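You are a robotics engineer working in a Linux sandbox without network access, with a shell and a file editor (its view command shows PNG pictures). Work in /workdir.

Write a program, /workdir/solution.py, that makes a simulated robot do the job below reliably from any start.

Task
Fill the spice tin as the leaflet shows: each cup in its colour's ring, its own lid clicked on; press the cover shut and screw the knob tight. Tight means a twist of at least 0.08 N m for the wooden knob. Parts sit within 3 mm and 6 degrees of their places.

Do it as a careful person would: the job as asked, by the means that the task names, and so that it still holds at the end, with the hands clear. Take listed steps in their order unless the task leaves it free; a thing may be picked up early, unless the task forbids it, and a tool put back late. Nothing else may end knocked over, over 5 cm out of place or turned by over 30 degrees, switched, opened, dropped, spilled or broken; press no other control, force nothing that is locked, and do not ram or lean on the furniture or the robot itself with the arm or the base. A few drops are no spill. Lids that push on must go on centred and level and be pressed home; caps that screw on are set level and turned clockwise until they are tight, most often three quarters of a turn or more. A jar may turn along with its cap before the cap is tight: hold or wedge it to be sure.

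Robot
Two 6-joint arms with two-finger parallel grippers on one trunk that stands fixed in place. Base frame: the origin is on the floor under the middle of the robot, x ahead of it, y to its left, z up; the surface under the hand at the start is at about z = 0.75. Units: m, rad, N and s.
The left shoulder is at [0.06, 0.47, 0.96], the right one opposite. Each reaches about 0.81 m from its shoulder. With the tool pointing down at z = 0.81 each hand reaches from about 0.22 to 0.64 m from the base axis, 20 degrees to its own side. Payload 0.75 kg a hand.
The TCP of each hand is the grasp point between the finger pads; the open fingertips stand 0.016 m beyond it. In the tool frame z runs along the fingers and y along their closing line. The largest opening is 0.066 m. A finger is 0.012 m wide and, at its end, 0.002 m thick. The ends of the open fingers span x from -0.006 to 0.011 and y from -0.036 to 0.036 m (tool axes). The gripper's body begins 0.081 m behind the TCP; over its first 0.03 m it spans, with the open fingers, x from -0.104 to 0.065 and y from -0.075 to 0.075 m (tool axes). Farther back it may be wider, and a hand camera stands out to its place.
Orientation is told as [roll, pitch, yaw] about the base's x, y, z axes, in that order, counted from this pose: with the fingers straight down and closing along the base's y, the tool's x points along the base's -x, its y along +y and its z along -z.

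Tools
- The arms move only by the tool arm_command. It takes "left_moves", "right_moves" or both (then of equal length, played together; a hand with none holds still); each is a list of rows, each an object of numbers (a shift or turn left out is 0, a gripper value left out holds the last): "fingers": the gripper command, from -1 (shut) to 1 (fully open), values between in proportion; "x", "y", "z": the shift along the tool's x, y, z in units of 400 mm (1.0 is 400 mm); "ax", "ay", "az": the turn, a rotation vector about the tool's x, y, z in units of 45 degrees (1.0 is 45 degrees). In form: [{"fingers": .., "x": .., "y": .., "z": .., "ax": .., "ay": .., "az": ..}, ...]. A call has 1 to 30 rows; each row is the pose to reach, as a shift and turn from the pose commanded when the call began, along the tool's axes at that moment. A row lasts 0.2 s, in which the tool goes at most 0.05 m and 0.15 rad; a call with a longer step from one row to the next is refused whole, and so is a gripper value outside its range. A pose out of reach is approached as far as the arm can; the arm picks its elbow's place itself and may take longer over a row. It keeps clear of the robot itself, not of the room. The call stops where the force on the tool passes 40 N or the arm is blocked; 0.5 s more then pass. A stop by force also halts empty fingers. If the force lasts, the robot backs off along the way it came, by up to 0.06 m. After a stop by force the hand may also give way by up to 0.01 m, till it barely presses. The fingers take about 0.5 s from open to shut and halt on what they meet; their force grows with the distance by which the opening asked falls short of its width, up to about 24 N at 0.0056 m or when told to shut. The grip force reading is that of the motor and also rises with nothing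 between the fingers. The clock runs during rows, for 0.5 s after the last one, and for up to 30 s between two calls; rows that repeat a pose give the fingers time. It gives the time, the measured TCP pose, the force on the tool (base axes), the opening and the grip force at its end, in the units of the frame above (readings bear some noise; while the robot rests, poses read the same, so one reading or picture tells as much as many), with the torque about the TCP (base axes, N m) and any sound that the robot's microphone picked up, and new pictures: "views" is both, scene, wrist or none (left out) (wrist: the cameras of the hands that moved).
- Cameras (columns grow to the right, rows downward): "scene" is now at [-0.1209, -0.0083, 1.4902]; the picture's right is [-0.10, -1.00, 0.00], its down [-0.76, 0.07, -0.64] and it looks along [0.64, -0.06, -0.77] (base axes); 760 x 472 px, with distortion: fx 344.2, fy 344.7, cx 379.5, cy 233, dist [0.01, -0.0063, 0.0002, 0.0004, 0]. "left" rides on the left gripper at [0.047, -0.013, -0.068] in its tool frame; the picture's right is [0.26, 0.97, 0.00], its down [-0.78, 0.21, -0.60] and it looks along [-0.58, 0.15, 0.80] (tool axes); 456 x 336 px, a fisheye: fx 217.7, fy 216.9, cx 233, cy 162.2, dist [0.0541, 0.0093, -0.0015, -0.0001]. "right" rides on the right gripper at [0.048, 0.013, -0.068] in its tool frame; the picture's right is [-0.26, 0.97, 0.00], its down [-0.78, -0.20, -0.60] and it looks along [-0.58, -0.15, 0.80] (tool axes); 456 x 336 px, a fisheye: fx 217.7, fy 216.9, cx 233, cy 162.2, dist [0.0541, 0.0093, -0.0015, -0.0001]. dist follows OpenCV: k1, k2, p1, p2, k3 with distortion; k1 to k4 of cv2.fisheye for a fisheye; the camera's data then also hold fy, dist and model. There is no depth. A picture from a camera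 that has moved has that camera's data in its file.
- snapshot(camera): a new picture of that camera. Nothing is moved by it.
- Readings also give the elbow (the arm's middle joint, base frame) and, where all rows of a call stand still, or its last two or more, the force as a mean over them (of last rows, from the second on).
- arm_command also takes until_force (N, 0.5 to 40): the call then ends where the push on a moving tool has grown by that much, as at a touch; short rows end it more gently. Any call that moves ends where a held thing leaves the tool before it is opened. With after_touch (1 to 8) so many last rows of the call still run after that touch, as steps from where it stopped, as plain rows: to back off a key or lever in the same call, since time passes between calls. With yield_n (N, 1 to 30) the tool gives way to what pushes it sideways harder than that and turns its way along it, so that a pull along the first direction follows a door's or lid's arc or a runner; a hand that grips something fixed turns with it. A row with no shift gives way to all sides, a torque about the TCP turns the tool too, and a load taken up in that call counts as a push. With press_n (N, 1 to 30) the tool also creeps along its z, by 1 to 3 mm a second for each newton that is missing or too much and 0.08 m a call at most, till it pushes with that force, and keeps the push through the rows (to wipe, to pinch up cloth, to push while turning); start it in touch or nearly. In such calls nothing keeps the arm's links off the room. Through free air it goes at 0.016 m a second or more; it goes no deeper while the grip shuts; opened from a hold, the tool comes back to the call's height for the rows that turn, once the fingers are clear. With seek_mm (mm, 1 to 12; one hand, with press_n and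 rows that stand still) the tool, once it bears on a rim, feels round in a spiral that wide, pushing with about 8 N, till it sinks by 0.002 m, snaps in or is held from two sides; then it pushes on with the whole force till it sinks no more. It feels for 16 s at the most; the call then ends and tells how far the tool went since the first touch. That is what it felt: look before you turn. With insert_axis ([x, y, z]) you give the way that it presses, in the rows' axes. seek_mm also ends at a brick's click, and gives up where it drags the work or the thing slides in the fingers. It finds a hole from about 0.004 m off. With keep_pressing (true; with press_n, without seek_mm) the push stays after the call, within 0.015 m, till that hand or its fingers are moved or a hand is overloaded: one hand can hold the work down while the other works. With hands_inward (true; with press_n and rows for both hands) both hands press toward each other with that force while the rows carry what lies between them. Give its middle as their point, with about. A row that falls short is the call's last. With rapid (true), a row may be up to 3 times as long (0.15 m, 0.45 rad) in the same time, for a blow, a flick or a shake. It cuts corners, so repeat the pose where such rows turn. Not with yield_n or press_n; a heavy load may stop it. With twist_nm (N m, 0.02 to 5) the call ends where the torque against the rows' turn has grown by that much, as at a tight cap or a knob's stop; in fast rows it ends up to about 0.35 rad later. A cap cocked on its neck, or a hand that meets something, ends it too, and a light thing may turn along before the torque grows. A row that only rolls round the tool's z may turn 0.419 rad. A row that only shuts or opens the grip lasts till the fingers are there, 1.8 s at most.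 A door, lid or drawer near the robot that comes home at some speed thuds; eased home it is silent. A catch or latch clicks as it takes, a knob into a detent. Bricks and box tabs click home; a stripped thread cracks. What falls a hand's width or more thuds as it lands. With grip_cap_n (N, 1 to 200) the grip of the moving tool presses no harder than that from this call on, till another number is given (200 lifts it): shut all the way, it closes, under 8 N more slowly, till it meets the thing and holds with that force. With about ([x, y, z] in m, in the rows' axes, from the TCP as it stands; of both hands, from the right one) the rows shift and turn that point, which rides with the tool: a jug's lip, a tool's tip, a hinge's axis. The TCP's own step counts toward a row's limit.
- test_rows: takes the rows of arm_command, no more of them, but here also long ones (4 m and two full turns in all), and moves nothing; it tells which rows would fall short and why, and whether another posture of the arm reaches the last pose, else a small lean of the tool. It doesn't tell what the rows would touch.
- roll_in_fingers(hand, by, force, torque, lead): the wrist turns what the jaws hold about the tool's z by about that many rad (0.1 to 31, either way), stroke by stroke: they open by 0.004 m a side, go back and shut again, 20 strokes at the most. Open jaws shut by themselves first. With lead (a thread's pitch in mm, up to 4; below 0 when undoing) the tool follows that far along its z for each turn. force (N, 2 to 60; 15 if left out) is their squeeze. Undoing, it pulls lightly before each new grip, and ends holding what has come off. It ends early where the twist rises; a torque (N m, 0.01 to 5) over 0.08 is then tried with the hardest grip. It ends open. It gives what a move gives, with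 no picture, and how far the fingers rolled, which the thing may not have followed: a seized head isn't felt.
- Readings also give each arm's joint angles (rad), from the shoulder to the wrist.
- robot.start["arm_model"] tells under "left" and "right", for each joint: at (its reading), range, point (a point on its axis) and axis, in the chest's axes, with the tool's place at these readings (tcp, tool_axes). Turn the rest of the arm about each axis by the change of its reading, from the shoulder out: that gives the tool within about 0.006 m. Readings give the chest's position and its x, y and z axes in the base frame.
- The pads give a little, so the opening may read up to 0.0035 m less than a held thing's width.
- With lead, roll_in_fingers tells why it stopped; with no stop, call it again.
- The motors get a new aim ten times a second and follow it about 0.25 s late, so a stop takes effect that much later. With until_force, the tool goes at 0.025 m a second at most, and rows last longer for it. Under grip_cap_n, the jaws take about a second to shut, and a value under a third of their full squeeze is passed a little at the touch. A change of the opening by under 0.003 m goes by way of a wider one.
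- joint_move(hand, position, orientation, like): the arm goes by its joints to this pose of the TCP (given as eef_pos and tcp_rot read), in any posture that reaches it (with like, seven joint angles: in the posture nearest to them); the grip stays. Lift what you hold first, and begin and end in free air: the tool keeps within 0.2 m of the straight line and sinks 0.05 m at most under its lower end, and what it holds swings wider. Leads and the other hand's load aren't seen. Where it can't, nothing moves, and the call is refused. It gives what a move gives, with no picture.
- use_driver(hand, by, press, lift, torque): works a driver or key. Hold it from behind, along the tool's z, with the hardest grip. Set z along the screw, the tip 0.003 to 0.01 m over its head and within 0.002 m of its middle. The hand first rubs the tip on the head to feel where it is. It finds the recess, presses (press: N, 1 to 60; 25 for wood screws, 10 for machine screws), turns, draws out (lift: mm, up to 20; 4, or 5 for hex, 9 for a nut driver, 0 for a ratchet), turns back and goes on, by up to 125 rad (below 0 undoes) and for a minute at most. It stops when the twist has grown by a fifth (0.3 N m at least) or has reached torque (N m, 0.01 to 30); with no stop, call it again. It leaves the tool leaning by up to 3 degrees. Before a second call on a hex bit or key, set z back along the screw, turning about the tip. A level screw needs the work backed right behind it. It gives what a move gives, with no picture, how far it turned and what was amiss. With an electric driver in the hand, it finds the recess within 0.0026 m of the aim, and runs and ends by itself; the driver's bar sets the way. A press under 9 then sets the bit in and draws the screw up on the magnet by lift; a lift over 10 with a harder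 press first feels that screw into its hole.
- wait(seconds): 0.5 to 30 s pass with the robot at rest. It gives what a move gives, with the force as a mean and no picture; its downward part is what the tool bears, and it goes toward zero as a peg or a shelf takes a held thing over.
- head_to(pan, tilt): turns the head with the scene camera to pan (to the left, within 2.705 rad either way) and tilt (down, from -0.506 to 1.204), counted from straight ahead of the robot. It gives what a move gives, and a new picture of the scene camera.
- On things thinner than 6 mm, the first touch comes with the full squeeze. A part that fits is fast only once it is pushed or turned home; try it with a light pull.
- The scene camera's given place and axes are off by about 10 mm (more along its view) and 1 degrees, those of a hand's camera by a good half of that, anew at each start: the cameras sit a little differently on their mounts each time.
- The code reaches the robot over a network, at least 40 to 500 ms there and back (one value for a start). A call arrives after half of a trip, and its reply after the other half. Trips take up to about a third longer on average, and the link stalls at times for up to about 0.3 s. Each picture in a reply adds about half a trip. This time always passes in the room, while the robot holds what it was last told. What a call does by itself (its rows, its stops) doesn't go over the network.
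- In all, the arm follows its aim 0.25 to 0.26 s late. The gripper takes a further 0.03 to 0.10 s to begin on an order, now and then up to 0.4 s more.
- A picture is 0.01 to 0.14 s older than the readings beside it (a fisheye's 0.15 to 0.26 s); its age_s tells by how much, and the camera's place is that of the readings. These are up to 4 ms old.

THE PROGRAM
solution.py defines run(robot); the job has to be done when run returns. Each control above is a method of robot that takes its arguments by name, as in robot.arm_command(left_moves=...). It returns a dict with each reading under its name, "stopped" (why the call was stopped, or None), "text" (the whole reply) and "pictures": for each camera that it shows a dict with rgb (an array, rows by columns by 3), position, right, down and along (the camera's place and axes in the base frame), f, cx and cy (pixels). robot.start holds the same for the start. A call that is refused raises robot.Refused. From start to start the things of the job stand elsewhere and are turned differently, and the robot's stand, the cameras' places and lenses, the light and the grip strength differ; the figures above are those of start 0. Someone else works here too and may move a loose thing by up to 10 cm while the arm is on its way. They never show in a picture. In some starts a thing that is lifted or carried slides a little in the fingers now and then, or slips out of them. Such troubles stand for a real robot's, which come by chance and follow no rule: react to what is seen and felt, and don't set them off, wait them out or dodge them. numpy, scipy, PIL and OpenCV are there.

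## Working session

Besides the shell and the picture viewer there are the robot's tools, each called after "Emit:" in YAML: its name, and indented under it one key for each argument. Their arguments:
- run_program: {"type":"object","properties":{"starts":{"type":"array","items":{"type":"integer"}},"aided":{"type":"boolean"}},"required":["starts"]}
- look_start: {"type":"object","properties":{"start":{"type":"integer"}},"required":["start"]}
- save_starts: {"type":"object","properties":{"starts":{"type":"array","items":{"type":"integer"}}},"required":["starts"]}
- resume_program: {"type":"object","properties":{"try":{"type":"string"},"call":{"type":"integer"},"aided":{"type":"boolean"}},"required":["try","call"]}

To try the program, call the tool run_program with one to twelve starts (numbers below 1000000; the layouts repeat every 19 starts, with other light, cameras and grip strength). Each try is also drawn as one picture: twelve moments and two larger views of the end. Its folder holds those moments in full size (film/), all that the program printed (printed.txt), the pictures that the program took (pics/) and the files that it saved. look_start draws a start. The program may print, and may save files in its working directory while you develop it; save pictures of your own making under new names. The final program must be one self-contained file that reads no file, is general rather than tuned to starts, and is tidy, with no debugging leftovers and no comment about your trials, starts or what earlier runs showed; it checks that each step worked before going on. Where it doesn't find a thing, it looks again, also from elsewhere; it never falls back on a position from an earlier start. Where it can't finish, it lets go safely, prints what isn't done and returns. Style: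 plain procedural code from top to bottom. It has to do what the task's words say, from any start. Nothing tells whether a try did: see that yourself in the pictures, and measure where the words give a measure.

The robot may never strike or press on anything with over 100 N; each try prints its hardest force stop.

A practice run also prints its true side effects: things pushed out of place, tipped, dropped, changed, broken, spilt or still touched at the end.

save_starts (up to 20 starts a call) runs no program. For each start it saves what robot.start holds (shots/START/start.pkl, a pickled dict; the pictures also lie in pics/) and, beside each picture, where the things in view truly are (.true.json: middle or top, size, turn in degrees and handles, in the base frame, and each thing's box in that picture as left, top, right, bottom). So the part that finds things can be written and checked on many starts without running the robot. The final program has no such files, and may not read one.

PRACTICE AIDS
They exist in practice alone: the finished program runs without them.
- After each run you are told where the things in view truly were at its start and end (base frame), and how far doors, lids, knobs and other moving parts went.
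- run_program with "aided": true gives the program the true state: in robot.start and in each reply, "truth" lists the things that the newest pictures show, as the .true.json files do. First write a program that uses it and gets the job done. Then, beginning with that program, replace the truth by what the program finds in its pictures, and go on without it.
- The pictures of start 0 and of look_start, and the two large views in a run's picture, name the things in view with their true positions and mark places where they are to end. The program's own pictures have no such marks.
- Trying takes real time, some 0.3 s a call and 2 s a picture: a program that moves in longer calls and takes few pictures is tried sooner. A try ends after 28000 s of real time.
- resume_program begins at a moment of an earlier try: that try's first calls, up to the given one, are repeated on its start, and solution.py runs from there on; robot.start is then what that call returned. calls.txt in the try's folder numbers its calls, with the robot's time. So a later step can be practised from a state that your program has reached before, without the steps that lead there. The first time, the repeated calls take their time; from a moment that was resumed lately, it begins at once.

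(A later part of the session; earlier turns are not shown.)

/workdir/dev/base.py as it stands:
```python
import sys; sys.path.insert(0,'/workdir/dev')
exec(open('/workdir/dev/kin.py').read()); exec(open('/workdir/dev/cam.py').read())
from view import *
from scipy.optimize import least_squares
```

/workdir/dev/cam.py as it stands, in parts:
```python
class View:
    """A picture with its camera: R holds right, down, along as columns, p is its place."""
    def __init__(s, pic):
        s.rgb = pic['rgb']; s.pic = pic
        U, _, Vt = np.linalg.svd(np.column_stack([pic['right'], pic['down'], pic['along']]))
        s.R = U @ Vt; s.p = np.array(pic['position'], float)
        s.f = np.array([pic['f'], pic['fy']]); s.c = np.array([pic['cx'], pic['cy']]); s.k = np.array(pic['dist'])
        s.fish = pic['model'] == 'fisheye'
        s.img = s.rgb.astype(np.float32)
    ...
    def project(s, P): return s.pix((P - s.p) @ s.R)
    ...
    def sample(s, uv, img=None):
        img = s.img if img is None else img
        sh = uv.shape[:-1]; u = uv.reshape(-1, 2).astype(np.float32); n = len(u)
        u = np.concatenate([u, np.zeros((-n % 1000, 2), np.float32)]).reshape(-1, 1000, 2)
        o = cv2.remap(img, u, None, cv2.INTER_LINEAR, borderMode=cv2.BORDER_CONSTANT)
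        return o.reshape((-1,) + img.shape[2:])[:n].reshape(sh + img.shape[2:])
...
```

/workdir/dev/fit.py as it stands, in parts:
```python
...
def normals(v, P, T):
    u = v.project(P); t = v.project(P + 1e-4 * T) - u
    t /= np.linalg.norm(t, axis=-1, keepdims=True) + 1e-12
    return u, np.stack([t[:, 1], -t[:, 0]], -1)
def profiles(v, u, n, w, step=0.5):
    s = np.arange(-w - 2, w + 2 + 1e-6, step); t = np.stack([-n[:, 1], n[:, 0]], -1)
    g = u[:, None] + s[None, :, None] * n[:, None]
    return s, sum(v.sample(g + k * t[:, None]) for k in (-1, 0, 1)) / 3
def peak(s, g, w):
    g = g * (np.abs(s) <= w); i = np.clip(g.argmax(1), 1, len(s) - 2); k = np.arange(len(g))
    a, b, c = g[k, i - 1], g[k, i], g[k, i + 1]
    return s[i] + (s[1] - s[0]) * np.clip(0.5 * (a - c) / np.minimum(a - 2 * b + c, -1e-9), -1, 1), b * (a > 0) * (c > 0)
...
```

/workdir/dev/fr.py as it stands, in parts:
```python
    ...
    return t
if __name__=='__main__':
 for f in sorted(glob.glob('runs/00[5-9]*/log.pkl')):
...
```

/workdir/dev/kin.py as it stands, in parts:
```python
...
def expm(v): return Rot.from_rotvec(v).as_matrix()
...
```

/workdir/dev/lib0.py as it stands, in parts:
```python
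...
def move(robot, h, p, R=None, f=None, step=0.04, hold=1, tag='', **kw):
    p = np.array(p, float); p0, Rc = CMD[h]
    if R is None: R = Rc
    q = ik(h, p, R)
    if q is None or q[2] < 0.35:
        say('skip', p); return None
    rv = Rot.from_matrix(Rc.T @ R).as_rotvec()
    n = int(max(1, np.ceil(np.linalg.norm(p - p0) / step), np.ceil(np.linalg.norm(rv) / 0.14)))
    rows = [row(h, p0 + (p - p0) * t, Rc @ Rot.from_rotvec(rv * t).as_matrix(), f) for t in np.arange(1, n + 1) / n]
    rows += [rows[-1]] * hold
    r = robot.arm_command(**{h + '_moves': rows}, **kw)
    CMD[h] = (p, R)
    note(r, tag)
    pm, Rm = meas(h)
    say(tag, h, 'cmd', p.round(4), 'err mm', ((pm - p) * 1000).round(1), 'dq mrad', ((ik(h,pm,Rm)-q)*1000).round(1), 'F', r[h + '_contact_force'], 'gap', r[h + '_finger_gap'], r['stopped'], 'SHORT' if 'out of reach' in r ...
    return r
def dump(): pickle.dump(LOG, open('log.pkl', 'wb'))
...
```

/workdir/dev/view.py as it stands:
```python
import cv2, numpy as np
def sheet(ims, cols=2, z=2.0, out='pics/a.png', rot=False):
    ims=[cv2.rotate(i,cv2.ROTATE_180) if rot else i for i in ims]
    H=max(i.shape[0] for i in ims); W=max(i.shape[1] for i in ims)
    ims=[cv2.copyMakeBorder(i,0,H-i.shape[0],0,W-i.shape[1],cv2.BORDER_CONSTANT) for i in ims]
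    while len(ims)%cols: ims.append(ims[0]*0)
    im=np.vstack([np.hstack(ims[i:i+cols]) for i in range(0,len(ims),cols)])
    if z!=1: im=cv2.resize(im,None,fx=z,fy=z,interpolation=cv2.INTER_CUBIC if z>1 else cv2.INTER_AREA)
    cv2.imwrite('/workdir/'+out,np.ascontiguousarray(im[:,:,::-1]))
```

```bash
cd /workdir; cat > dev/col.py <<'E'
exec(open('/workdir/dev/base.py').read())
import matplotlib
E
python3 dev/col.py 2>&1 | tail -1; cat > dev/col.py <<'E'
exec(open('/workdir/dev/base.py').read())
import collections
D=collections.defaultdict(list); rowsim=[]
for st in range(19):
    s=pickle.load(open(f'shots/{st}/start.pkl','rb')); tiles={}
    for cam in ('scene','left','right'):
        im=s['pictures'][cam]['rgb'].astype(np.float32)
        px=im.reshape(-1,3); sat=(px.max(1)-px.min(1))/(px.max(1)+1); b=px.mean(1)
        ok=(sat<0.25)&(b>np.percentile(b,80)); white=np.median(px[ok],0)
        D[('white',cam=='scene')].append(np.r_[white,(px[ok].min(1)>=250).mean()*100])
        for t in json.load(open(f'shots/{st}/pics/000_{cam}.true.json'))['things']:
            if 'box' not in t or 'brass' in t['name']: continue
            l,tp,r,bt=t['box']; 
            if l<=0 or tp<=0 or r>=im.shape[1]-1 or bt>=im.shape[0]-1 or r-l<10: continue
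            tile=cv2.resize(im[tp:bt+1,l:r+1],(32,32),interpolation=cv2.INTER_AREA)
            tiles[(t['name'],cam=='scene')]=tile
            yy,xx=np.mgrid[:32,:32]; rr=np.hypot(yy-15.5,xx-15.5); m=(rr<13)&(rr>9)
            c=np.median(tile[m],0)/white
            hsv=cv2.cvtColor(c.reshape(1,1,3).astype(np.float32),cv2.COLOR_RGB2HSV)[0,0]
            if hsv[0]>300: hsv[0]-=360
            D[(t['name'],cam=='scene')].append(hsv*[1,100,100])
    names=[c+k for c in ('red','orange','yellow','brown','green','blue','black') for k in (' spice cup',' cup lid')]
    rowsim.append(np.hstack([tiles.get((n,sc),np.zeros((32,32,3),np.float32)) for sc in (True,False) for n in names]))
for k in sorted(D):
    a=np.array(D[k]); print(k,len(a),' | '.join('%4.0f %4.0f %4.0f'%tuple(np.percentile(a[:,j],[5,50,95])) for j in range(a.shape[1])))
sheet([np.vstack(rowsim).astype(np.uint8)],1,1.6)
E
python3 dev/col.py
```

```text
ModuleNotFoundError: No module named 'matplotlib'
('black cup lid', False) 26  -29  195  232 |    2    6   12 |   25   30   39
('black cup lid', True) 19   17  223  243 |    3    6   10 |   30   33   41
('black spice cup', False) 23   25   48  277 |    2    6   14 |   17   22   49
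('black spice cup', True) 19   23   39  225 |    4    8   13 |   21   25   29
('blue cup lid', False) 19  214  217  219 |   32   55   68 |   68   94  105
('blue cup lid', True) 19  216  217  219 |   59   65   69 |   97  110  124
('blue spice cup', False) 18  166  216  219 |   12   39   54 |   24   46   56
('blue spice cup', True) 19  216  219  221 |   38   50   60 |   47   60   68
('brown cup lid', False) 14   11   22   26 |   17   29   52 |   51   69   79
('brown cup lid', True) 19   20   23   25 |   47   50   56 |   62   71   77
('brown spice cup', False) 20   16   23   28 |   24   38   48 |   28   38   52
('brown spice cup', True) 19   18   22   25 |   36   40   48 |   36   43   48
('green cup lid', False) 18   85  135  139 |   16   50   53 |   63   73   82
('green cup lid', True) 19  128  134  138 |   48   51   54 |   72   78   89
('green spice cup', False) 19   98  114  129 |   29   37   42 |   38   46   57
('green spice cup', True) 19  110  120  129 |   33   37   44 |   40   50   59
('orange cup lid', False) 26   11   26   36 |   25   58   77 |   89   98  107
('orange cup lid', True) 19   27   28   32 |   60   73   80 |   99  109  132
('orange spice cup', False) 24   21   22   27 |   39   65   71 |   53   61   76
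('orange spice cup', True) 19   20   22   24 |   64   67   73 |   62   72   86
('red cup lid', False) 18    0    2    7 |   50   68   75 |   71   83   94
('red cup lid', True) 19    1    3    4 |   72   75   78 |   74   88  110
('red spice cup', False) 16   -0    5    9 |   25   41   62 |   25   44   66
('red spice cup', True) 19    1    3    7 |   52   59   65 |   35   58   68
('white', False) 38  215  242  255 |  213  242  255 |  196  228  255 |    0   16   75
('white', True) 19  168  222  254 |  175  223  251 |  168  203  230 |    0    4   25
('yellow cup lid', False) 18   48   50   55 |   53   69   75 |   78   92   99
('yellow cup lid', True) 19   47   49   57 |   60   76   80 |   92  103  130
('yellow spice cup', False) 30   40   43   47 |   36   59   69 |   53   67   84
('yellow spice cup', True) 19   42   43   46 |   59   66   68 |   64   73   88
```

View /workdir/pics/a.png

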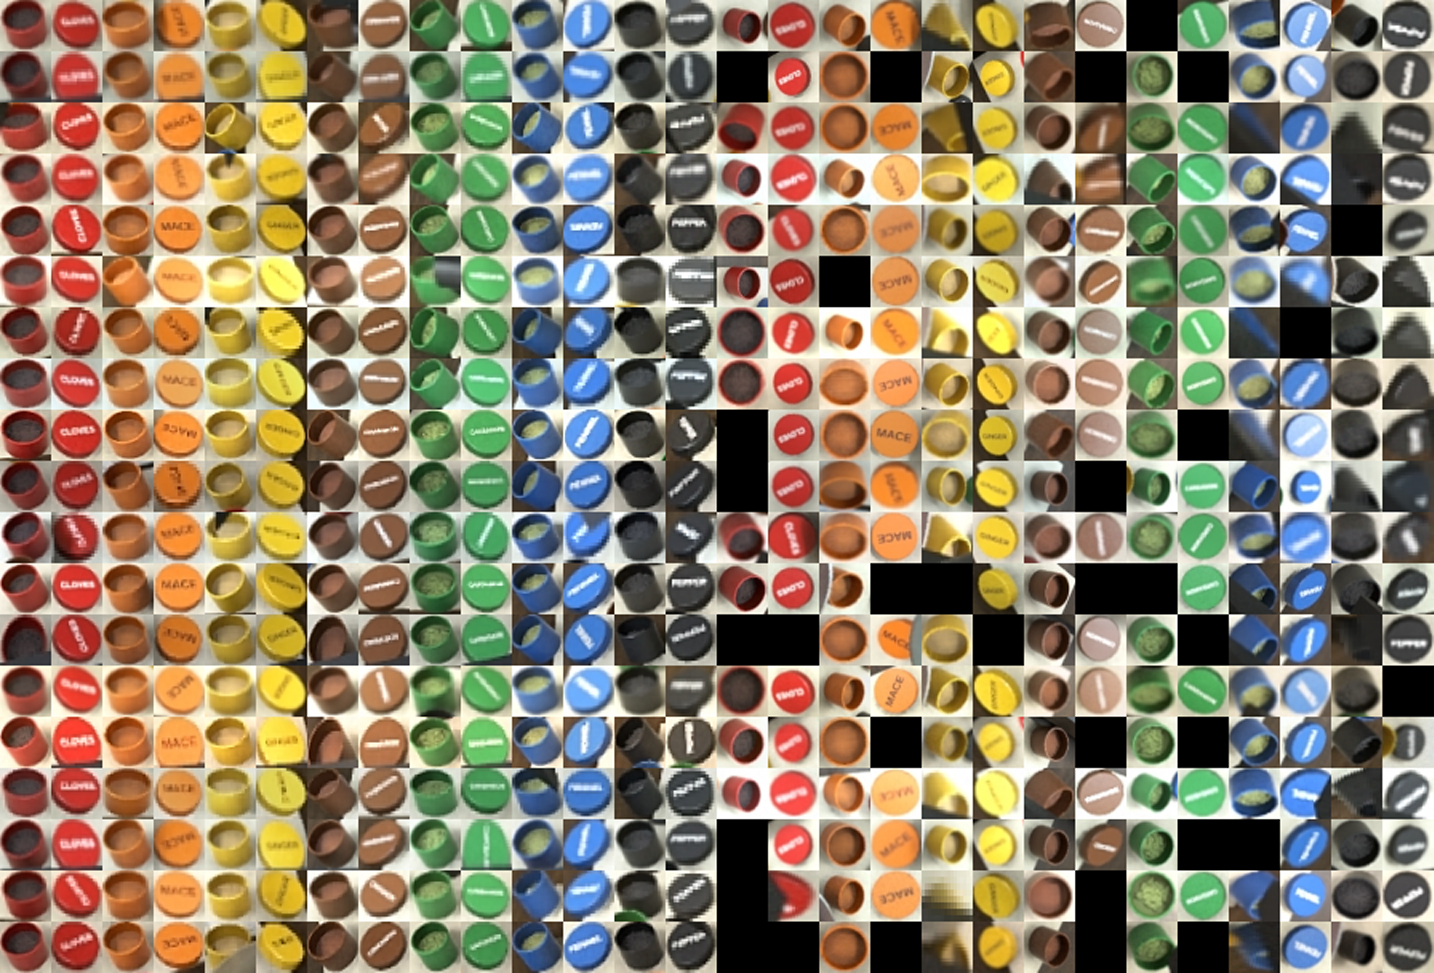

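```bash
cd /workdir; cat > dev/fing2.py <<'E'
exec(open('/workdir/dev/base.py').read()); exec(open('/workdir/dev/fit.py').read())
MR={'right':Rot.from_matrix(np.array([[-0.2553,-0.7761,-0.5766],[0.9669,-0.2057,-0.1512],[-0.0013,-0.5961,0.8029]])).as_matrix()}
MR['left']=np.diag([1,-1,1])@MR['right']@np.diag([-1,1,1])
MP={'right':np.array([0.0475,0.013,-0.0675]),'left':np.array([0.0475,-0.013,-0.0675])}
G=[]  # groups: hand, [(view,gap)]
L=pickle.load(open('runs/003_start0/log.pkl','rb'))
G.append(('right',[(View(r['pictures']['right']),g) for (t,r,c),g in zip([l for l in L if l[0]=='fing'],(.0495,.033,.0165,0,.066)) if g>.03]))
G.append(('left',[(View(r['pictures']['left']),.066) for t,r,c in L if t=='tin' and 'left' in r['pictures']][:4]))
for st in range(1,19):
    s=pickle.load(open(f'shots/{st}/start.pkl','rb'))
    for h in MR: G.append((h,[(View(s['pictures'][h]),.066)]))
# lines: two end points each (mm)
lines=np.array([[[6.5,0.8,15.2],[-0.8,0.6,14.5]],[[-1.8,0.7,12.5],[-15.5,4,-45]],[[7.5,2.5,13],[15,20,-25]]])*1e-3
NS=(6,20,20)
def pts(lines,gap):
    P=[];T=[];O=[]
    for s in(-1,1):
        for (a,b),n,o in zip(lines,NS,([0,0,1],[-1,0,0],[0,1,.3])):
            m=np.array([1,s,1]); t=np.linspace(0,1,n)[:,None]
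            P.append((a+(b-a)*t+[0,gap/2,0])*m); T.append(np.tile((b-a)*m,(n,1))); O.append(np.tile(o*m,(n,1)))
    P,T,O=map(np.vstack,(P,T,O)); return P,T/np.linalg.norm(T,axis=1,keepdims=True),O
def setcam(v,h,x): v.p=MP[h]+x[:3]; v.R=expm(x[3:])@MR[h]
def score(v,h,x,gap,bl):
    setcam(v,h,x); P,T,O=pts(lines,gap); u,n=normals(v,P,T); n*=np.sign(((v.project(P+1e-4*O)-u)*n).sum(1))[:,None]
    a=v.sample(u+2.5*n,bl); b=v.sample(u-2.5*n,bl); return np.clip(a-b,-.2,.7).sum()
X=np.zeros((len(G),6))
for i,(h,vs) in enumerate(G):
    v,gap=vs[-1]; bl=cv2.GaussianBlur(np.log(v.img.max(-1)+15),(0,0),1.2); g=np.arange(-12,13,1.5)/1e3; best=(-9,)
    for a in g[2:-2]:
        for b in g[2:-2]:
            for c in g[::2]:
                x=np.r_[a,b,c,0,0,0]; sc=score(v,h,x,gap,bl)
                if sc>best[0]: best=(sc,x)
    X[i]=best[1]
for w in (6,4,3,2,1.5):
    obs=[]
    for i,(h,vs) in enumerate(G):
        for v,gap in vs:
            setcam(v,h,X[i]); P,T,O=pts(lines,gap); u,n=normals(v,P,T); n*=np.sign(((v.project(P+1e-4*O)-u)*n).sum(1))[:,None]
            s,pr=profiles(v,u,n,w); d,b=peak(s,gaussian_filter1d(pr.mean(-1),1.2,axis=1,order=1),w)
            obs.append((i,h,v,gap,u+d[:,None]*n,n,(b>4)*np.minimum(b/12,1)))
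    def f(z):
        l=z[:18].reshape(3,2,3); Xs=z[18:].reshape(-1,6); out=[]; PP={g:pts(l,g)[0] for g in (.066,.0495,.033)}
        for i,h,v,gap,u,n,wt in obs:
            setcam(v,h,Xs[i]); e=((v.project(PP[gap])-u)*n).sum(1)/0.3; out.append(wt*np.sign(e)*np.sqrt(4*np.log1p(e*e/4)))
        return np.concatenate(out+[(Xs/[.004,.004,.004,.008,.008,.008]).ravel(),(l-lines).ravel()/.01,(l-lines)[0,:,0]/1e-5,(l-lines)[1:,:,2].ravel()/1e-5])
    from scipy.sparse import lil_matrix
    z=np.r_[lines.ravel(),X.ravel()]; n=len(f(z)); S=lil_matrix((n,len(z))); S[:,:18]=1; k=0
    for o in obs: S[k:k+len(o[4]),18+6*o[0]:24+6*o[0]]=1; k+=len(o[4])
    for j in range(X.size): S[k+j,18+j]=1
    from scipy.optimize._numdiff import approx_derivative
    o=least_squares(f,z,jac=lambda z:approx_derivative(f,z,method='2-point',abs_step=1e-7,sparsity=S).toarray(),x_scale=.001,max_nfev=25)
    lines=o.x[:18].reshape(3,2,3); X=o.x[18:].reshape(-1,6)
print((lines*1e3).round(2).tolist()); print('start0',X[:2]*1e3); print('mean',X.mean(0)*1e3,'sd',X.std(0)*1e3)
ims=[]
for i in (0,1,5,12):
    h,vs=G[i]; v,gap=vs[-1]; setcam(v,h,X[i]); im=cv2.resize(v.rgb,None,fx=2,fy=2,interpolation=cv2.INTER_CUBIC)
    for u in v.project(pts(lines,gap)[0]): cv2.circle(im,tuple((u*2+.5).round().astype(int)),1,(255,0,255),-1)
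    ims.append(im[150:560,120:820])
sheet(ims,2,1)
E
time python3 dev/fing2.py
```

```text
[[[6.5, 0.19, 15.75], [-0.8, 0.11, 15.4]], [[-2.16, 0.52, 12.5], [-22.52, 6.02, -45.0]], [[9.22, 4.03, 13.0], [17.14, 19.45, -25.0]]]
start0 [[  1.3421  -3.4863   0.5727   2.6114  -5.9454   1.2989]
 [  5.4182   3.5198  -9.1846  -4.4497   1.9836 -17.3545]]
mean [ 0.2465  0.2968  0.0447 -0.685   0.0298  2.163 ] sd [ 3.8539  3.8852  5.275   7.3606  6.6078 11.8527]
real	0m26.501s
user	0m36.566s
sys	0m0.318s
```

View /workdir/pics/a.png

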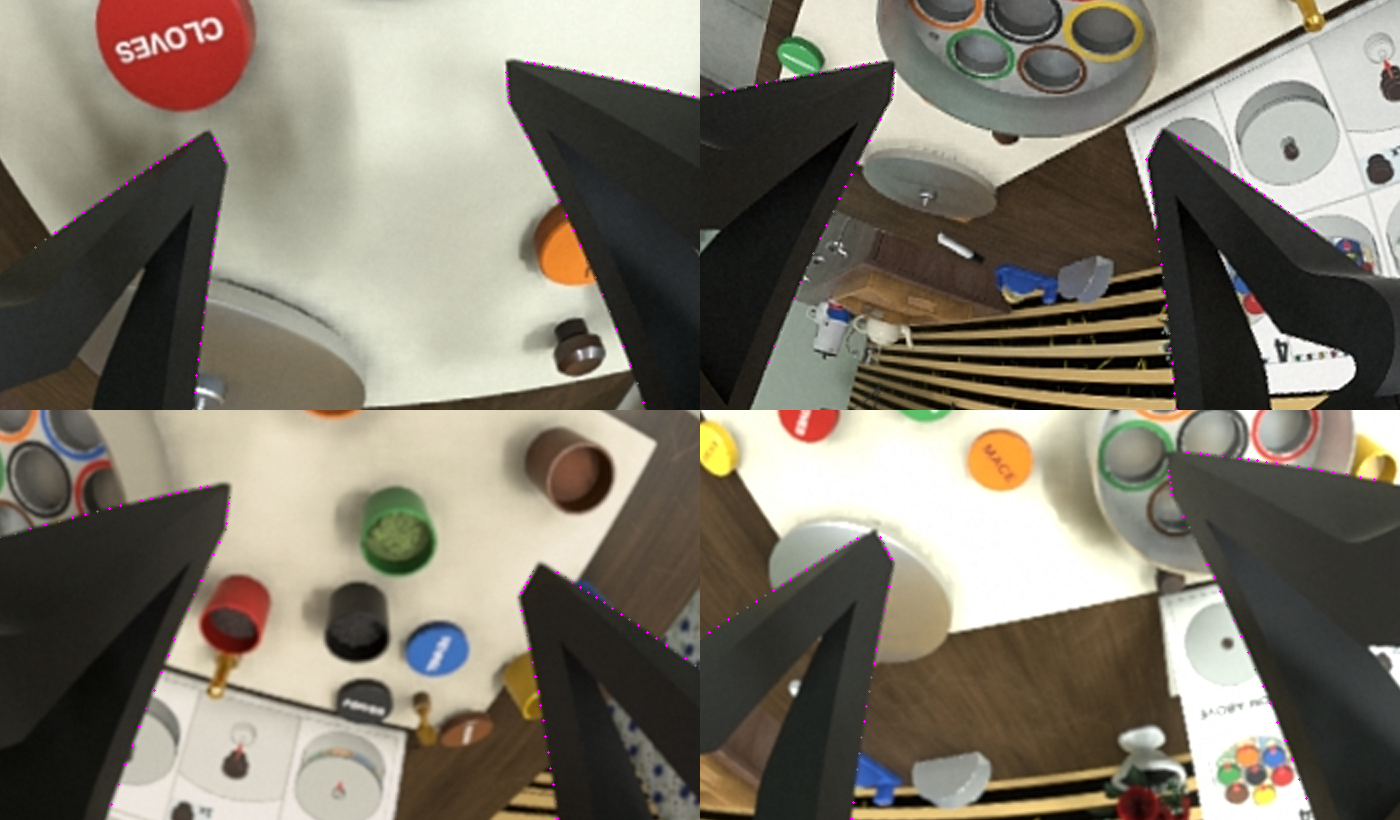

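```bash
mkdir -p /workdir/src; cd /workdir; cat > src/10_geom.py <<'E'


# ---------------------------------------------------------------- poses and the arm's kinematics

def turn(vector):
    return cv2.Rodrigues(np.asarray(vector, float))[0]


def about(axis, angle):
    c, s = np.cos(angle), np.sin(angle)
    return np.array({'y': [[c, 0, s], [0, 1, 0], [-s, 0, c]], 'z': [[c, -s, 0], [s, c, 0], [0, 0, 1]]}[axis])


def pose(place=(0, 0, 0), axes=np.eye(3)):
    result = np.eye(4)
    result[:3, :3], result[:3, 3] = axes, place
    return result


def nudge(start, change):
    """The pose shifted by change[:3] and turned about its own origin by change[3:], in base axes."""
    return pose(start[:3, 3] + change[:3], turn(change[3:]) @ start[:3, :3])


def change_between(start, end):
    return np.r_[end[:3, 3] - start[:3, 3], Rotation.from_matrix(end[:3, :3] @ start[:3, :3].T).as_rotvec()]


def raised(start, height):
    return pose(start[:3, 3] + height * UP, start[:3, :3])


def carried(frame, points):
    return points @ frame[:3, :3].T + frame[:3, 3]


def unit(vectors):
    return vectors / (np.linalg.norm(vectors, axis=-1, keepdims=True) + 1e-12)


def tilt_of(frame):
    return np.arccos(min(1, frame[2, 2]))


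def tool_axes(yaw, lean=0.0):
    """Fingers down, the camera looking toward yaw, the fingertips swung that way by lean."""
    return about('z', yaw) @ about('y', -lean) @ FINGERS_DOWN


def forward(hand, q):
    upper = about('z', q[0]) @ about('y', q[1])
    lower = upper @ about('y', q[2])
    axes = lower @ about('z', q[3]) @ about('y', q[4]) @ about('z', q[5])
    return pose(SHOULDER[hand] + upper @ UPPER_ARM + FOREARM * lower[:, 2] + HAND_LENGTH * axes[:, 2], axes)


def inverse(hand, tool):
    wrist = tool[:3, 3] - HAND_LENGTH * tool[:3, 2] - SHOULDER[hand]
    upper, kink = np.linalg.norm(UPPER_ARM), np.arctan2(UPPER_ARM[0], UPPER_ARM[2])
    bend = np.arccos(np.clip((wrist @ wrist - upper ** 2 - FOREARM ** 2) / (2 * upper * FOREARM), -1, 1))
    waist = np.arctan2(wrist[1], wrist[0])
    shoulder = (np.arctan2(np.hypot(*wrist[:2]), wrist[2]) - kink
                - np.arctan2(FOREARM * np.sin(bend), upper + FOREARM * np.cos(bend)))
    rest = (about('z', waist) @ about('y', shoulder + bend + kink)).T @ tool[:3, :3]
    return np.array([waist, shoulder, bend + kink, np.arctan2(rest[1, 2], rest[0, 2]),
                     np.arccos(np.clip(rest[2, 2], -1, 1)), np.arctan2(rest[2, 1], -rest[2, 0])])


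def slopes(function, at, step=1e-5):
    """How the pose function(at) changes with each of its numbers."""
    start = function(at)
    return np.column_stack([change_between(start, function(at + step * e)) / step for e in np.eye(len(at))])


# ---------------------------------------------------------------- calibration
# state['calib'] holds, for each arm, six joint offsets and six errors of the camera's mount, then the tin's x, y, z, yaw.

def offsets(hand, calib=None):
    first = 12 * HANDS.index(hand)
    return (state['calib'] if calib is None else calib)[first:first + 12]


def read_joints(hand):
    reading = state['reading']
    axes = Rotation.from_euler('xyz', reading[hand + '_tcp_rot']).as_matrix() @ FINGERS_DOWN
    return inverse(hand, pose(reading[hand + '_eef_pos'], axes))


def tool_pose(hand):
    return forward(hand, read_joints(hand) + offsets(hand)[:6])


def mount_pose(hand, calib=None):
    return nudge(state['mount'][hand], offsets(hand, calib)[6:])


def camera_pose(hand, q, calib=None):
    return forward(hand, q + offsets(hand, calib)[:6]) @ mount_pose(hand, calib)


def tin_pose(calib=None):
    x, y, z, yaw = (state['calib'] if calib is None else calib)[24:]
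    return pose([x, y, z], about('z', yaw))


def learn(slope, prior, change, posterior):
    """Kalman step: a fit with this prior spread has moved a pose that depends on the calibration by slope."""
    gain = state['spread'] @ slope.T @ np.linalg.inv(prior)
    state['calib'] = state['calib'] + gain @ change
    spread = state['spread'] + gain @ (posterior - prior) @ gain.T
    state['spread'] = (spread + spread.T) / 2
E
cat > src/20_vision.py <<'E'


# ---------------------------------------------------------------- cameras

def make_view(picture, frame, hand=None, q=None, gap=None):
    return dict(image=picture['rgb'].astype(np.float32), frame=frame, hand=hand, q=q, gap=gap, dist=picture['dist'],
                focal=np.array([picture['f'], picture['fy']]), middle=np.array([picture['cx'], picture['cy']]),
                fisheye=picture['model'] == 'fisheye')


def given_frame(picture):
    axes = np.column_stack([picture['right'], picture['down'], picture['along']])
    return pose(picture['position'], Rotation.from_matrix(axes).as_matrix())


def project(view, points):
    local, k = (points - view['frame'][:3, 3]) @ view['frame'][:3, :3], view['dist']
    if view['fisheye']:
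        across = np.hypot(local[..., 0], local[..., 1]) + 1e-12
        angle = np.minimum(np.arctan2(across, local[..., 2]), 1.5)
        a2 = angle ** 2
        flat = local[..., :2] * (angle * (1 + a2 * (k[0] + a2 * (k[1] + a2 * (k[2] + a2 * k[3])))) / across)[..., None]
    else:
        x, y = np.moveaxis(local[..., :2] / np.maximum(local[..., 2:], 1e-3), -1, 0)
        r2 = np.minimum(x * x + y * y, 3)
        grow = 1 + r2 * (k[0] + r2 * (k[1] + r2 * k[4]))
        flat = np.stack([x * grow + 2 * k[2] * x * y + k[3] * (r2 + 2 * x * x),
                         y * grow + 2 * k[3] * x * y + k[2] * (r2 + 2 * y * y)], -1)
    return flat * view['focal'] + view['middle']


def sample(image, pixels):
    flat = pixels.reshape(-1, 2).astype(np.float32)
    padded = np.concatenate([flat, np.zeros((2000 - len(flat) % 2000, 2), np.float32)]).reshape(-1, 2000, 2)
    values = cv2.remap(image, padded, None, cv2.INTER_LINEAR).reshape((-1,) + image.shape[2:])
    return values[:len(flat)].reshape(pixels.shape[:-1] + image.shape[2:])


def finger_slices(gap, count):
    """The corners of each finger's cross-sections, in the tool frame: finger, slice, corner, xyz."""
    z = np.linspace(FINGER[0, 0], FINGER[-1, 0], count)
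    back, front, inner, outer = (np.interp(-z, -FINGER[:, 0], FINGER[:, i]) for i in range(1, 5))
    one = np.stack([np.stack([x, gap / 2 + y, z], -1)
                    for x, y in ((back, inner), (front, inner), (front, outer), (back, outer))], 1)
    return np.stack([one, one * [1, -1, 1]])


def clear_pixels(view):
    """1 where the picture shows the room, 0 at its border and behind the hand's own fingers."""
    if 'clear' not in view:
        height, width = view['image'].shape[:2]
        clear = np.zeros((height, width), np.uint8)
        if view['fisheye']:
            cv2.circle(clear, (width // 2, height // 2), width // 2 + 8, 1, -1)
            own = dict(view, frame=mount_pose(view['hand']))
            for finger in project(own, finger_slices(view['gap'], 24)).round().astype(np.int32):
                for near, far in zip(finger, finger[1:]):
                    cv2.fillConvexPoly(clear, cv2.convexHull(np.vstack([near, far])), 0)
        else:
            clear[:] = 1
        view['clear'] = cv2.erode(clear, np.ones((7, 7)), borderValue=0).astype(np.float32)
    return view['clear']


# ---------------------------------------------------------------- outlines of things
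# An outline has a row for each point: place, direction of the edge, direction away from the thing, the thing's tint.

def tint_of(colour):
    """The way in RGB in which a thing of this colour differs from its surroundings."""
    if colour not in PAINT:
        return np.zeros(3)
    return -unit(np.ones(3)) if colour == 'black' else unit(PAINT[colour] - np.mean(PAINT[colour]))


def spokes(count):
    angles = (np.arange(count) + 0.5) * 2 * np.pi / count
    return np.stack([np.cos(angles), np.sin(angles), 0 * angles], -1)


def outline_rows(points, along, outward, colour=None):
    return np.hstack(np.broadcast_arrays(points, along, outward, tint_of(colour)))


def circle(radius, z, colour=None, centre=(0, 0, 0), count=None):
    out = spokes(count or int(np.clip(radius * 2400, 20, 150)))
    return outline_rows(centre + radius * out + z * UP, np.cross(UP, out), out, colour)


def facing(rows, eye):
    return ((eye - rows[:, :3]) * rows[:, 6:9]).sum(1) > 0


def flanks(bottom, top, eye, colour=None, count=8):
    """The two lines that bound a cone between the circles bottom and top, each given as (radius, z)."""
    (r0, z0), (r1, z1) = bottom, top
    cosine = (r0 + (r1 - r0) * (eye[2] - z0) / (z1 - z0)) / (np.hypot(*eye[:2]) + 1e-9)
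    rows = [np.zeros((0, 12))]
    for side in (-1, 1) if abs(cosine) < 0.95 else ():
        out = about('z', np.arctan2(eye[1], eye[0]) + side * np.arccos(cosine))[:, 0]
        start, along = r0 * out + z0 * UP, (r1 - r0) * out + (z1 - z0) * UP
        rows.append(outline_rows(start + (np.arange(count)[:, None] + 0.5) / count * along, unit(along), out, colour))
    return np.vstack(rows)


def drum(radius, z0, z1, eye, colour=None, count=8):
    """A cylinder seen from above: its top edge, its flanks and the near part of its bottom edge."""
    top, bottom = circle(radius, z1, colour), circle(radius, z0, colour)
    top[facing(top, eye), 9:] = 0
    return np.vstack([top, bottom[facing(bottom, eye)], flanks((radius, z0), (radius, z1), eye, colour, count)])


def blocked(points, eye, frame, radius, z0, z1):
    """Which points does a cylinder hide from the eye?"""
    back = np.linalg.inv(frame)
    points, eye = carried(back, points), carried(back, eye)
    ray = eye - points
    ends = (np.array([[z0], [z1]]) - points[:, 2]) / (ray[:, 2] + 1e-12)
    first, last = np.maximum(ends.min(0), 0), np.minimum(ends.max(0), 1)
    nearest = np.clip(-(points * ray)[:, :2].sum(1) / ((ray[:, :2] ** 2).sum(1) + 1e-12), first, last)
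    return (first < last) & (np.linalg.norm(points[:, :2] + nearest[:, None] * ray[:, :2], axis=1) < radius)


def behind_tin_wall(points, eye, tin):
    back = np.linalg.inv(tin)
    points, eye = carried(back, points), carried(back, eye)
    at_rim = points + (eye - points) * ((RIM_Z - points[:, 2]) / (eye[2] - points[:, 2]))[:, None]
    inside = np.hypot(*points[:, :2].T) < TIN_INNER + 0.001
    return (points[:, 2] < RIM_Z - 0.002) & np.where(inside, np.hypot(*at_rim[:, :2].T) > TIN_INNER - 0.001,
                                                      blocked(points, eye, np.eye(4), TIN_OUTER, -1, RIM_Z))


def visible_outline(view, shape, frame, hidden):
    eye = view['frame'][:3, 3]
    rows = shape(carried(np.linalg.inv(frame), eye))
    points = carried(frame, rows[:, :3])
    return rows[(sample(clear_pixels(view), project(view, points)) > 0.99) & ~hidden(points, eye)]


def drawn(view, rows, frame):
    """The outline's pixels, and there its outward normals in the picture."""
    points = carried(frame, rows[:, :3])
    pixels = project(view, points)
    along, outward = (project(view, points + 1e-4 * rows[:, i:i + 3] @ frame[:3, :3].T) - pixels for i in (3, 6))
    normals = unit(along[:, ::-1] * [1, -1])
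    return pixels, normals * np.where((normals * outward).sum(1) < 0, -1, 1)[:, None]


# ---------------------------------------------------------------- fitting outlines to a picture

def edge_worth(gradient, tints):
    """From 0 to 1: how much a colour gradient across the outline looks like the thing's edge."""
    size = np.linalg.norm(gradient, axis=-1)
    agreement = -(gradient * tints).sum(-1) / (size + 1)
    return size / (size + 10) * np.where(tints.any(-1), np.clip(0.6 + 2 * agreement, 0.15, 1), 0.8)


def find_edges(view, pixels, normals, tints, reach):
    """For each outline point, how far along its normal the likeliest edge lies, and that edge's worth."""
    steps = np.arange(-reach - 2.5, reach + 2.6, 0.5)
    line = pixels[:, None] + steps[None, :, None] * normals[:, None]
    sideways = (normals[:, ::-1] * [1, -1])[:, None]
    profile = sum(sample(view['image'], line + k * sideways) for k in (-1, 0, 1)) / 3
    gradient = 2 * gaussian_filter1d(profile, 1.2, axis=1, order=1)
    size = np.linalg.norm(gradient, axis=-1)
    before, after = np.roll(size, 1, 1), np.roll(size, -1, 1)
    worth = edge_worth(gradient, tints[:, None]) * (size >= before) * (size > after) * (np.abs(steps) <= reach)
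    best = np.arange(len(pixels)), (worth ** 2 * np.exp(-(steps / reach) ** 2)).argmax(1)
    fraction = 0.5 * (before[best] - after[best]) / np.minimum(before[best] - 2 * size[best] + after[best], -1e-6)
    return steps[best[1]] + 0.5 * np.clip(fraction, -1, 1), worth[best]


def fit_outline(view, shape, expected, prior, hidden, start=None, reaches=(4, 3, 2, 1.5)):
    """The pose near the expected one in which the outline lies on the picture's edges.

    Returns it with its covariance, the share of the outline that lies on an edge, and the number of such points."""
    weight = np.linalg.inv(prior)
    change = np.zeros(6) if start is None else change_between(expected, start)
    for reach in reaches:
        frame = nudge(expected, change)
        rows = visible_outline(view, shape, frame, hidden)
        if len(rows) < 6:
            return expected, prior, 0.0, 0
        pixels, normals = drawn(view, rows, frame)
        distance, worth = find_edges(view, pixels, normals, rows[:, 9:], reach)
        slope = np.column_stack([((project(view, carried(nudge(frame, 1e-5 * e), rows[:, :3])) - pixels)
                                  * normals).sum(1) / 1e-5 for e in np.eye(6)])
        step = np.zeros(6)
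        for softness in np.linspace(0.6, 0.25, 6) * reach:
            trust = worth ** 2 / (1 + ((distance - slope @ step) / softness) ** 2) ** 2 / EDGE_NOISE ** 2
            information = slope.T @ (slope * trust[:, None]) + weight
            step = np.linalg.solve(information, slope.T @ (trust * distance) - weight @ change)
        change = change + step
    on_edge = (np.abs(distance - slope @ step) < 0.8) & (worth > 0.2)
    return nudge(expected, change), np.linalg.inv(information), on_edge.mean(), int(on_edge.sum())


def search_outline(view, shape, frames, shifts, hidden, blur):
    """Of these poses, each tried with all these shifts, the one whose outline lies best on edges."""
    smooth = cv2.GaussianBlur(view['image'], (0, 0), blur) * (0.5 + blur) / 8
    across, down = cv2.Sobel(smooth, -1, 1, 0), cv2.Sobel(smooth, -1, 0, 1)
    best = (-np.inf, frames[0])
    for frame in frames:
        rows = visible_outline(view, shape, frame, hidden)
        if len(rows) < 6:
            continue
        rows = rows[::1 + len(rows) // 120]
        normals = drawn(view, rows, frame)[1]
        pixels = project(view, carried(frame, rows[:, :3]) + shifts[:, None])
        gradient = sample(across, pixels) * normals[:, :1] + sample(down, pixels) * normals[:, 1:]
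        score = (edge_worth(gradient, rows[:, 9:]) * sample(clear_pixels(view), pixels)).sum(1) / (len(rows) + 10)
        if score.max() > best[0]:
            best = (score.max(), pose(frame[:3, 3] + shifts[score.argmax()], frame[:3, :3]))
    return best[1]


def grid(*reaches, step):
    """Shifts along x, y and z, each out to its reach either way."""
    ticks = [np.arange(-round(reach / step), round(reach / step) + 1) * step for reach in reaches]
    return np.stack(np.meshgrid(*ticks, indexing='ij'), -1).reshape(-1, 3)


def nothing_hidden(points, eye):
    return np.zeros(len(points), bool)


def finger_outline(gap):
    rows = []
    for side in (np.array([1, 1, 1]), np.array([1, -1, 1])):
        for start, end, outward, count in FINGER_EDGES:
            points = np.linspace(start, end, count) + [0, gap / 2, 0]
            rows.append(outline_rows(points * side, unit(np.subtract(end, start) * side), outward * side, 'black'))
    return np.vstack(rows)


def calibrate_on_fingers(view, search):
    """Learn where the camera sits on its hand from where it sees the open fingers."""
    hand, rows = view['hand'], finger_outline(view['gap'])
    own = dict(view, frame=mount_pose(hand), clear=np.ones(view['image'].shape[:2], np.float32))
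    slope = slopes(lambda calib: own['frame'] @ np.linalg.inv(mount_pose(hand, calib)), state['calib'])
    prior = slope @ state['spread'] @ slope.T + np.diag([0.0002] * 3 + [0.003] * 3) ** 2
    start = None
    if search:
        shifts = grid(0.0105, 0.0105, 0.015, step=0.0015)
        start = search_outline(own, lambda eye: rows, [np.eye(4)], shifts, nothing_hidden, 1.2)
    seen, posterior, share, _ = fit_outline(own, lambda eye: rows, np.eye(4), prior, nothing_hidden, start)
    if share > 0.55:
        learn(slope, prior, change_between(np.eye(4), seen), posterior)
        view['frame'] = camera_pose(hand, view['q'])
        view.pop('clear', None)
    return share > 0.55


def ring_centre(colour):
    return np.zeros(3) if colour == 'black' else RING_PITCH * about('z', np.radians(RING_BEARING[colour]))[:, 0]


def rings_outline(eye):
    return np.vstack([circle(RING_RADIUS, 0, colour, ring_centre(colour), 60) for colour in COLOURS])


def search_rings(view, tin, reach, yaws):
    """The tin's pose within reach of this one in which its rings lie best on bands of their colours."""
    step, margin = 0.002, 0.1
    ticks = np.arange(-round((reach + margin) / step), round((reach + margin) / step) + 1) * step
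    plane = np.stack(np.meshgrid(ticks, ticks, [0], indexing='ij'), -1)[:, :, 0]
    top = sample(view['image'], project(view, plane + tin[:3, 3]))
    chroma = top - top.mean(-1, keepdims=True)
    strength = np.linalg.norm(chroma, axis=-1)
    likeness = {colour: (np.clip(chroma @ tint_of(colour) / (strength + 1), 0, 1) ** 12
                         * np.minimum(strength / 45, 1)).astype(np.float32) for colour in RING_BEARING}
    border, best = round(reach / step), (-np.inf, tin)
    patch = plane[border:len(plane) - border, border:len(plane) - border]
    for yaw in yaws:
        score = 0
        for colour, like in likeness.items():
            radius = np.linalg.norm(patch - about('z', yaw) @ ring_centre(colour), axis=-1)
            band, hole = np.exp(-((radius - 0.0285) / 0.003) ** 2), radius < 0.022
            kernel = (band / band.sum() - hole / hole.sum()).astype(np.float32)
            score = score + np.sqrt(np.maximum(cv2.matchTemplate(like, kernel, cv2.TM_CCORR), 0))
        if score.max() > best[0]:
            shift = (np.array(np.unravel_index(score.argmax(), score.shape)) - border) * step
            best = (score.max(), pose(tin[:3, 3] + [*shift, 0], about('z', yaw)))
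    return best[1]
E
cat > src/00_head.py <<'E'
"""Fills the tea spice tin as its leaflet shows: pestle and spoon, cups, lids, cover, knob."""
import cv2
import numpy as np
from scipy.ndimage import gaussian_filter1d
from scipy.spatial.transform import Rotation

# The robot (m, rad).
HANDS = ('left', 'right')
UP = np.array([0.0, 0.0, 1.0])
FINGERS_DOWN = np.diag([-1.0, 1.0, -1.0])
SHOULDER = {'left': np.array([0.06, 0.47, 0.96]), 'right': np.array([0.06, -0.47, 0.96])}
UPPER_ARM, FOREARM, HAND_LENGTH = np.array([0.05955, 0.0, 0.3]), 0.3, 0.2
OPEN = 0.066
FINGERTIP = np.array([0.003, 0.0, 0.0157])
# A finger's cross-sections: z, x of its back and front, y of its inner and outer side beyond half the opening.
FINGER = np.array([[0.0157, -0.0012, 0.0078, 0.0, 0.0025], [-0.033, -0.0185, 0.0195, 0.004, 0.0235],
                   [-0.046, -0.023, 0.0245, 0.005, 0.029], [-0.052, -0.025, 0.032, 0.006, 0.031],
                   [-0.066, -0.029, 0.035, 0.006, 0.035]])
# The straight edges by which a hand's camera sees a finger: start, end, outward direction, points.
FINGER_EDGES = (([0.0065, 0.00019, 0.01575], [-0.0008, 0.00011, 0.0154], [0, 0, 1], 6),
                ([-0.00216, 0.00052, 0.0125], [-0.02252, 0.00602, -0.045], [-1, 0, 0], 20),
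                ([0.00922, 0.00403, 0.013], [0.01714, 0.01945, -0.025], [0, 1, 0.3], 20))
EDGE_NOISE = 0.6

# The kit. Heights in the tin count from the top of its ring plate; a loose part's from its foot.
COLOURS = ('black', 'yellow', 'brown', 'red', 'green', 'blue', 'orange')
PAINT = {'red': np.array([200, 45, 45]), 'orange': np.array([230, 130, 55]), 'yellow': np.array([225, 190, 55]),
         'brown': np.array([135, 88, 62]), 'green': np.array([70, 165, 90]), 'blue': np.array([70, 130, 220]),
         'black': np.array([55, 55, 58]), 'brass': np.array([175, 128, 35])}
RING_BEARING = {'red': 90, 'yellow': 30, 'brown': -30, 'green': -90, 'orange': -150, 'blue': 150}
RING_PITCH, RING_RADIUS = 0.064, 0.0309
TIN_INNER, TIN_OUTER, RIM_Z, MAT_Z = 0.099, 0.102, 0.046, -0.021
PLATE_HEIGHT = 0.779

state = {}
E
cat > dev/core.py <<'E'
import sys, glob, pickle, json; sys.path.insert(0,'/workdir/dev')
for _f in sorted(glob.glob('/workdir/src/*.py')): exec(compile(open(_f).read(),_f,'exec'))
from view import sheet
np.set_printoptions(precision=4, suppress=True, linewidth=170)
def overlay(view, items, z=2, crop=None):
    im=cv2.resize(view['image'].astype(np.uint8),None,fx=z,fy=z,interpolation=cv2.INTER_CUBIC)
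    for pts,col in items:
        for u in project(view,pts): 
            x,y=((u+.5)*z-.5).round().astype(int)
            if 0<=x<im.shape[1]-1 and 0<=y<im.shape[0]-1: im[y:y+2,x:x+2]=col
    if crop is not None:
        c=((project(view,np.array(crop[0],float))+.5)*z).astype(int); r=crop[1]
        im=cv2.copyMakeBorder(im,r,r,r,r,cv2.BORDER_CONSTANT); c=np.clip(c,0,np.array(im.shape[1::-1])-2*r); im=im[c[1]:c[1]+2*r,c[0]:c[0]+2*r]
    return im
E
cat > dev/cal0.py <<'E'
exec(open('/workdir/dev/core.py').read())
L=pickle.load(open('runs/003_start0/log.pkl','rb'))
s=L[0][1]; state['reading']=s
state['calib']=np.r_[np.zeros(24),0.45,-0.06,0.779,0]
state['spread']=np.diag(([.01,.01,.01,.035,.035,.04,.004,.004,.006,.01,.01,.01]*2+[1e-4,1e-4,.003,1e-3]))**2
state['mount']={h:np.linalg.inv(tool_pose(h))@given_frame(s['pictures'][h]) for h in HANDS}
def wview(r,h):
    state['reading']=r; q=read_joints(h); return make_view(r['pictures'][h],camera_pose(h,q),h,q,r[h+'_finger_gap'])
n={'left':0,'right':0}; V=[]
for t,r,c in L:
    if t!='tin': continue
    h=list(r['pictures'])[0]; v=wview(r,h)
    if n[h]<3: calibrate_on_fingers(v,n[h]==0)
    tin=tin_pose()
    slope=slopes(lambda c: v['frame']@np.linalg.inv(camera_pose(h,v['q'],c))@tin_pose(c),state['calib'])
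    prior=slope@state['spread']@slope.T+np.diag([.0005]*3+[.002]*3)**2
    start=search_rings(v,tin,0.04,np.radians([-6,-3,0,3,6])) if n[h]<2 else None
    hid=lambda p,e:behind_tin_wall(p,e,tin)
    seen,post,share,cnt=fit_outline(v,rings_outline,tin,prior,hid,start)
    ch=change_between(tin,seen); learn(slope,prior,ch,post); n[h]+=1
    v['frame']=tin_pose()@np.linalg.inv(seen)@v['frame']; V.append(v)
    if __name__=='__main__' and (n[h]<6 or n[h]%4==0): print(h,'%.2f'%share,cnt,(ch*1e3).round(1))
print((state['calib']*1e3).round(1))
pickle.dump((state['calib'],state['mount'],V),open('dev/cal0.pkl','wb'))
sheet([overlay(v,[(carried(tin_pose(),visible_outline(v,rings_outline,tin_pose(),hid)[:,:3]),(255,0,255))])//1 for v in (V[5],V[23])],2,1)
L=pickle.load(open('runs/003_start0/log.pkl','rb'))
ims=[]
for t,r,c in [l for l in L if l[0]=='fing'][1::1]:
    v=wview(r,'right'); im=(255*(v['image']/255)**.6).astype(np.uint8); e=cv2.Canny((clear_pixels(v)*255).astype(np.uint8),50,100)>0; im[e]=(255,0,255); ims.append(im)
sheet(ims,4,1,'pics/b.png')
E
time python3 dev/cal0.py
```

```text
right 0.97 375 [ -6.9   7.1  -0.5  27.7  10.1 -44.8]
right 0.96 368 [-1.8 -0.   1.   4.8 -1.7 -0.5]
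right 0.97 392 [-0.7 -0.7  0.1  0.4 -0.3  0.6]
right 0.98 210 [-0.3 -1.2 -0.6 -0.3  0.3 -1.3]
right 0.97 401 [ 0.8 -0.7  0.5  0.3 -1.6  1. ]
right 0.88 329 [ 4.1 -1.8 -0.4  0.7 -4.9 -3.5]
right 0.98 340 [-0.2 -0.3  0.7  0.9 -0.7 -0.8]
right 0.97 408 [-0.1 -0.4  0.2  0.7 -0.9 -0.6]
right 0.96 381 [ 0.6  1.3  1.9  0.5 -1.2 -0.6]
left 0.94 337 [ -2.6  -4.9   5.9  -1.3 -16.9 -36.6]
left 0.97 350 [-0.7 -0.2 -0.2  0.3 -0.7  0.4]
left 0.95 286 [-0.9 -0.7 -0.6 -1.   1.5  0.1]
left 0.93 341 [ 0.4  0.3  0.4 -0.1 -1.9 -3.3]
left 0.95 318 [ 1.5  1.3  0.2  2.1 -1.6  1.4]
left 0.93 335 [-0.6 -1.2  0.9 -1.5 -1.2 -1.3]
left 0.98 333 [-0.   1.1  0.2 -0.5 -0.4  0.1]
left 0.94 357 [ 0.7  0.   1.2  0.5 -2.2 -0.2]
[ 11.2   8.9  -3.1 -15.1   9.2 -24.5   5.    4.   -8.8  -1.   -5.3 -14.9   1.2  12.9 -11.3 -28.   19.7 -44.8   0.7  -3.2   1.2   1.5 -13.    3.4 449.7 -60.1 776.8  -0.8]
real	0m1.778s
user	0m1.424s
sys	0m0.426s
```

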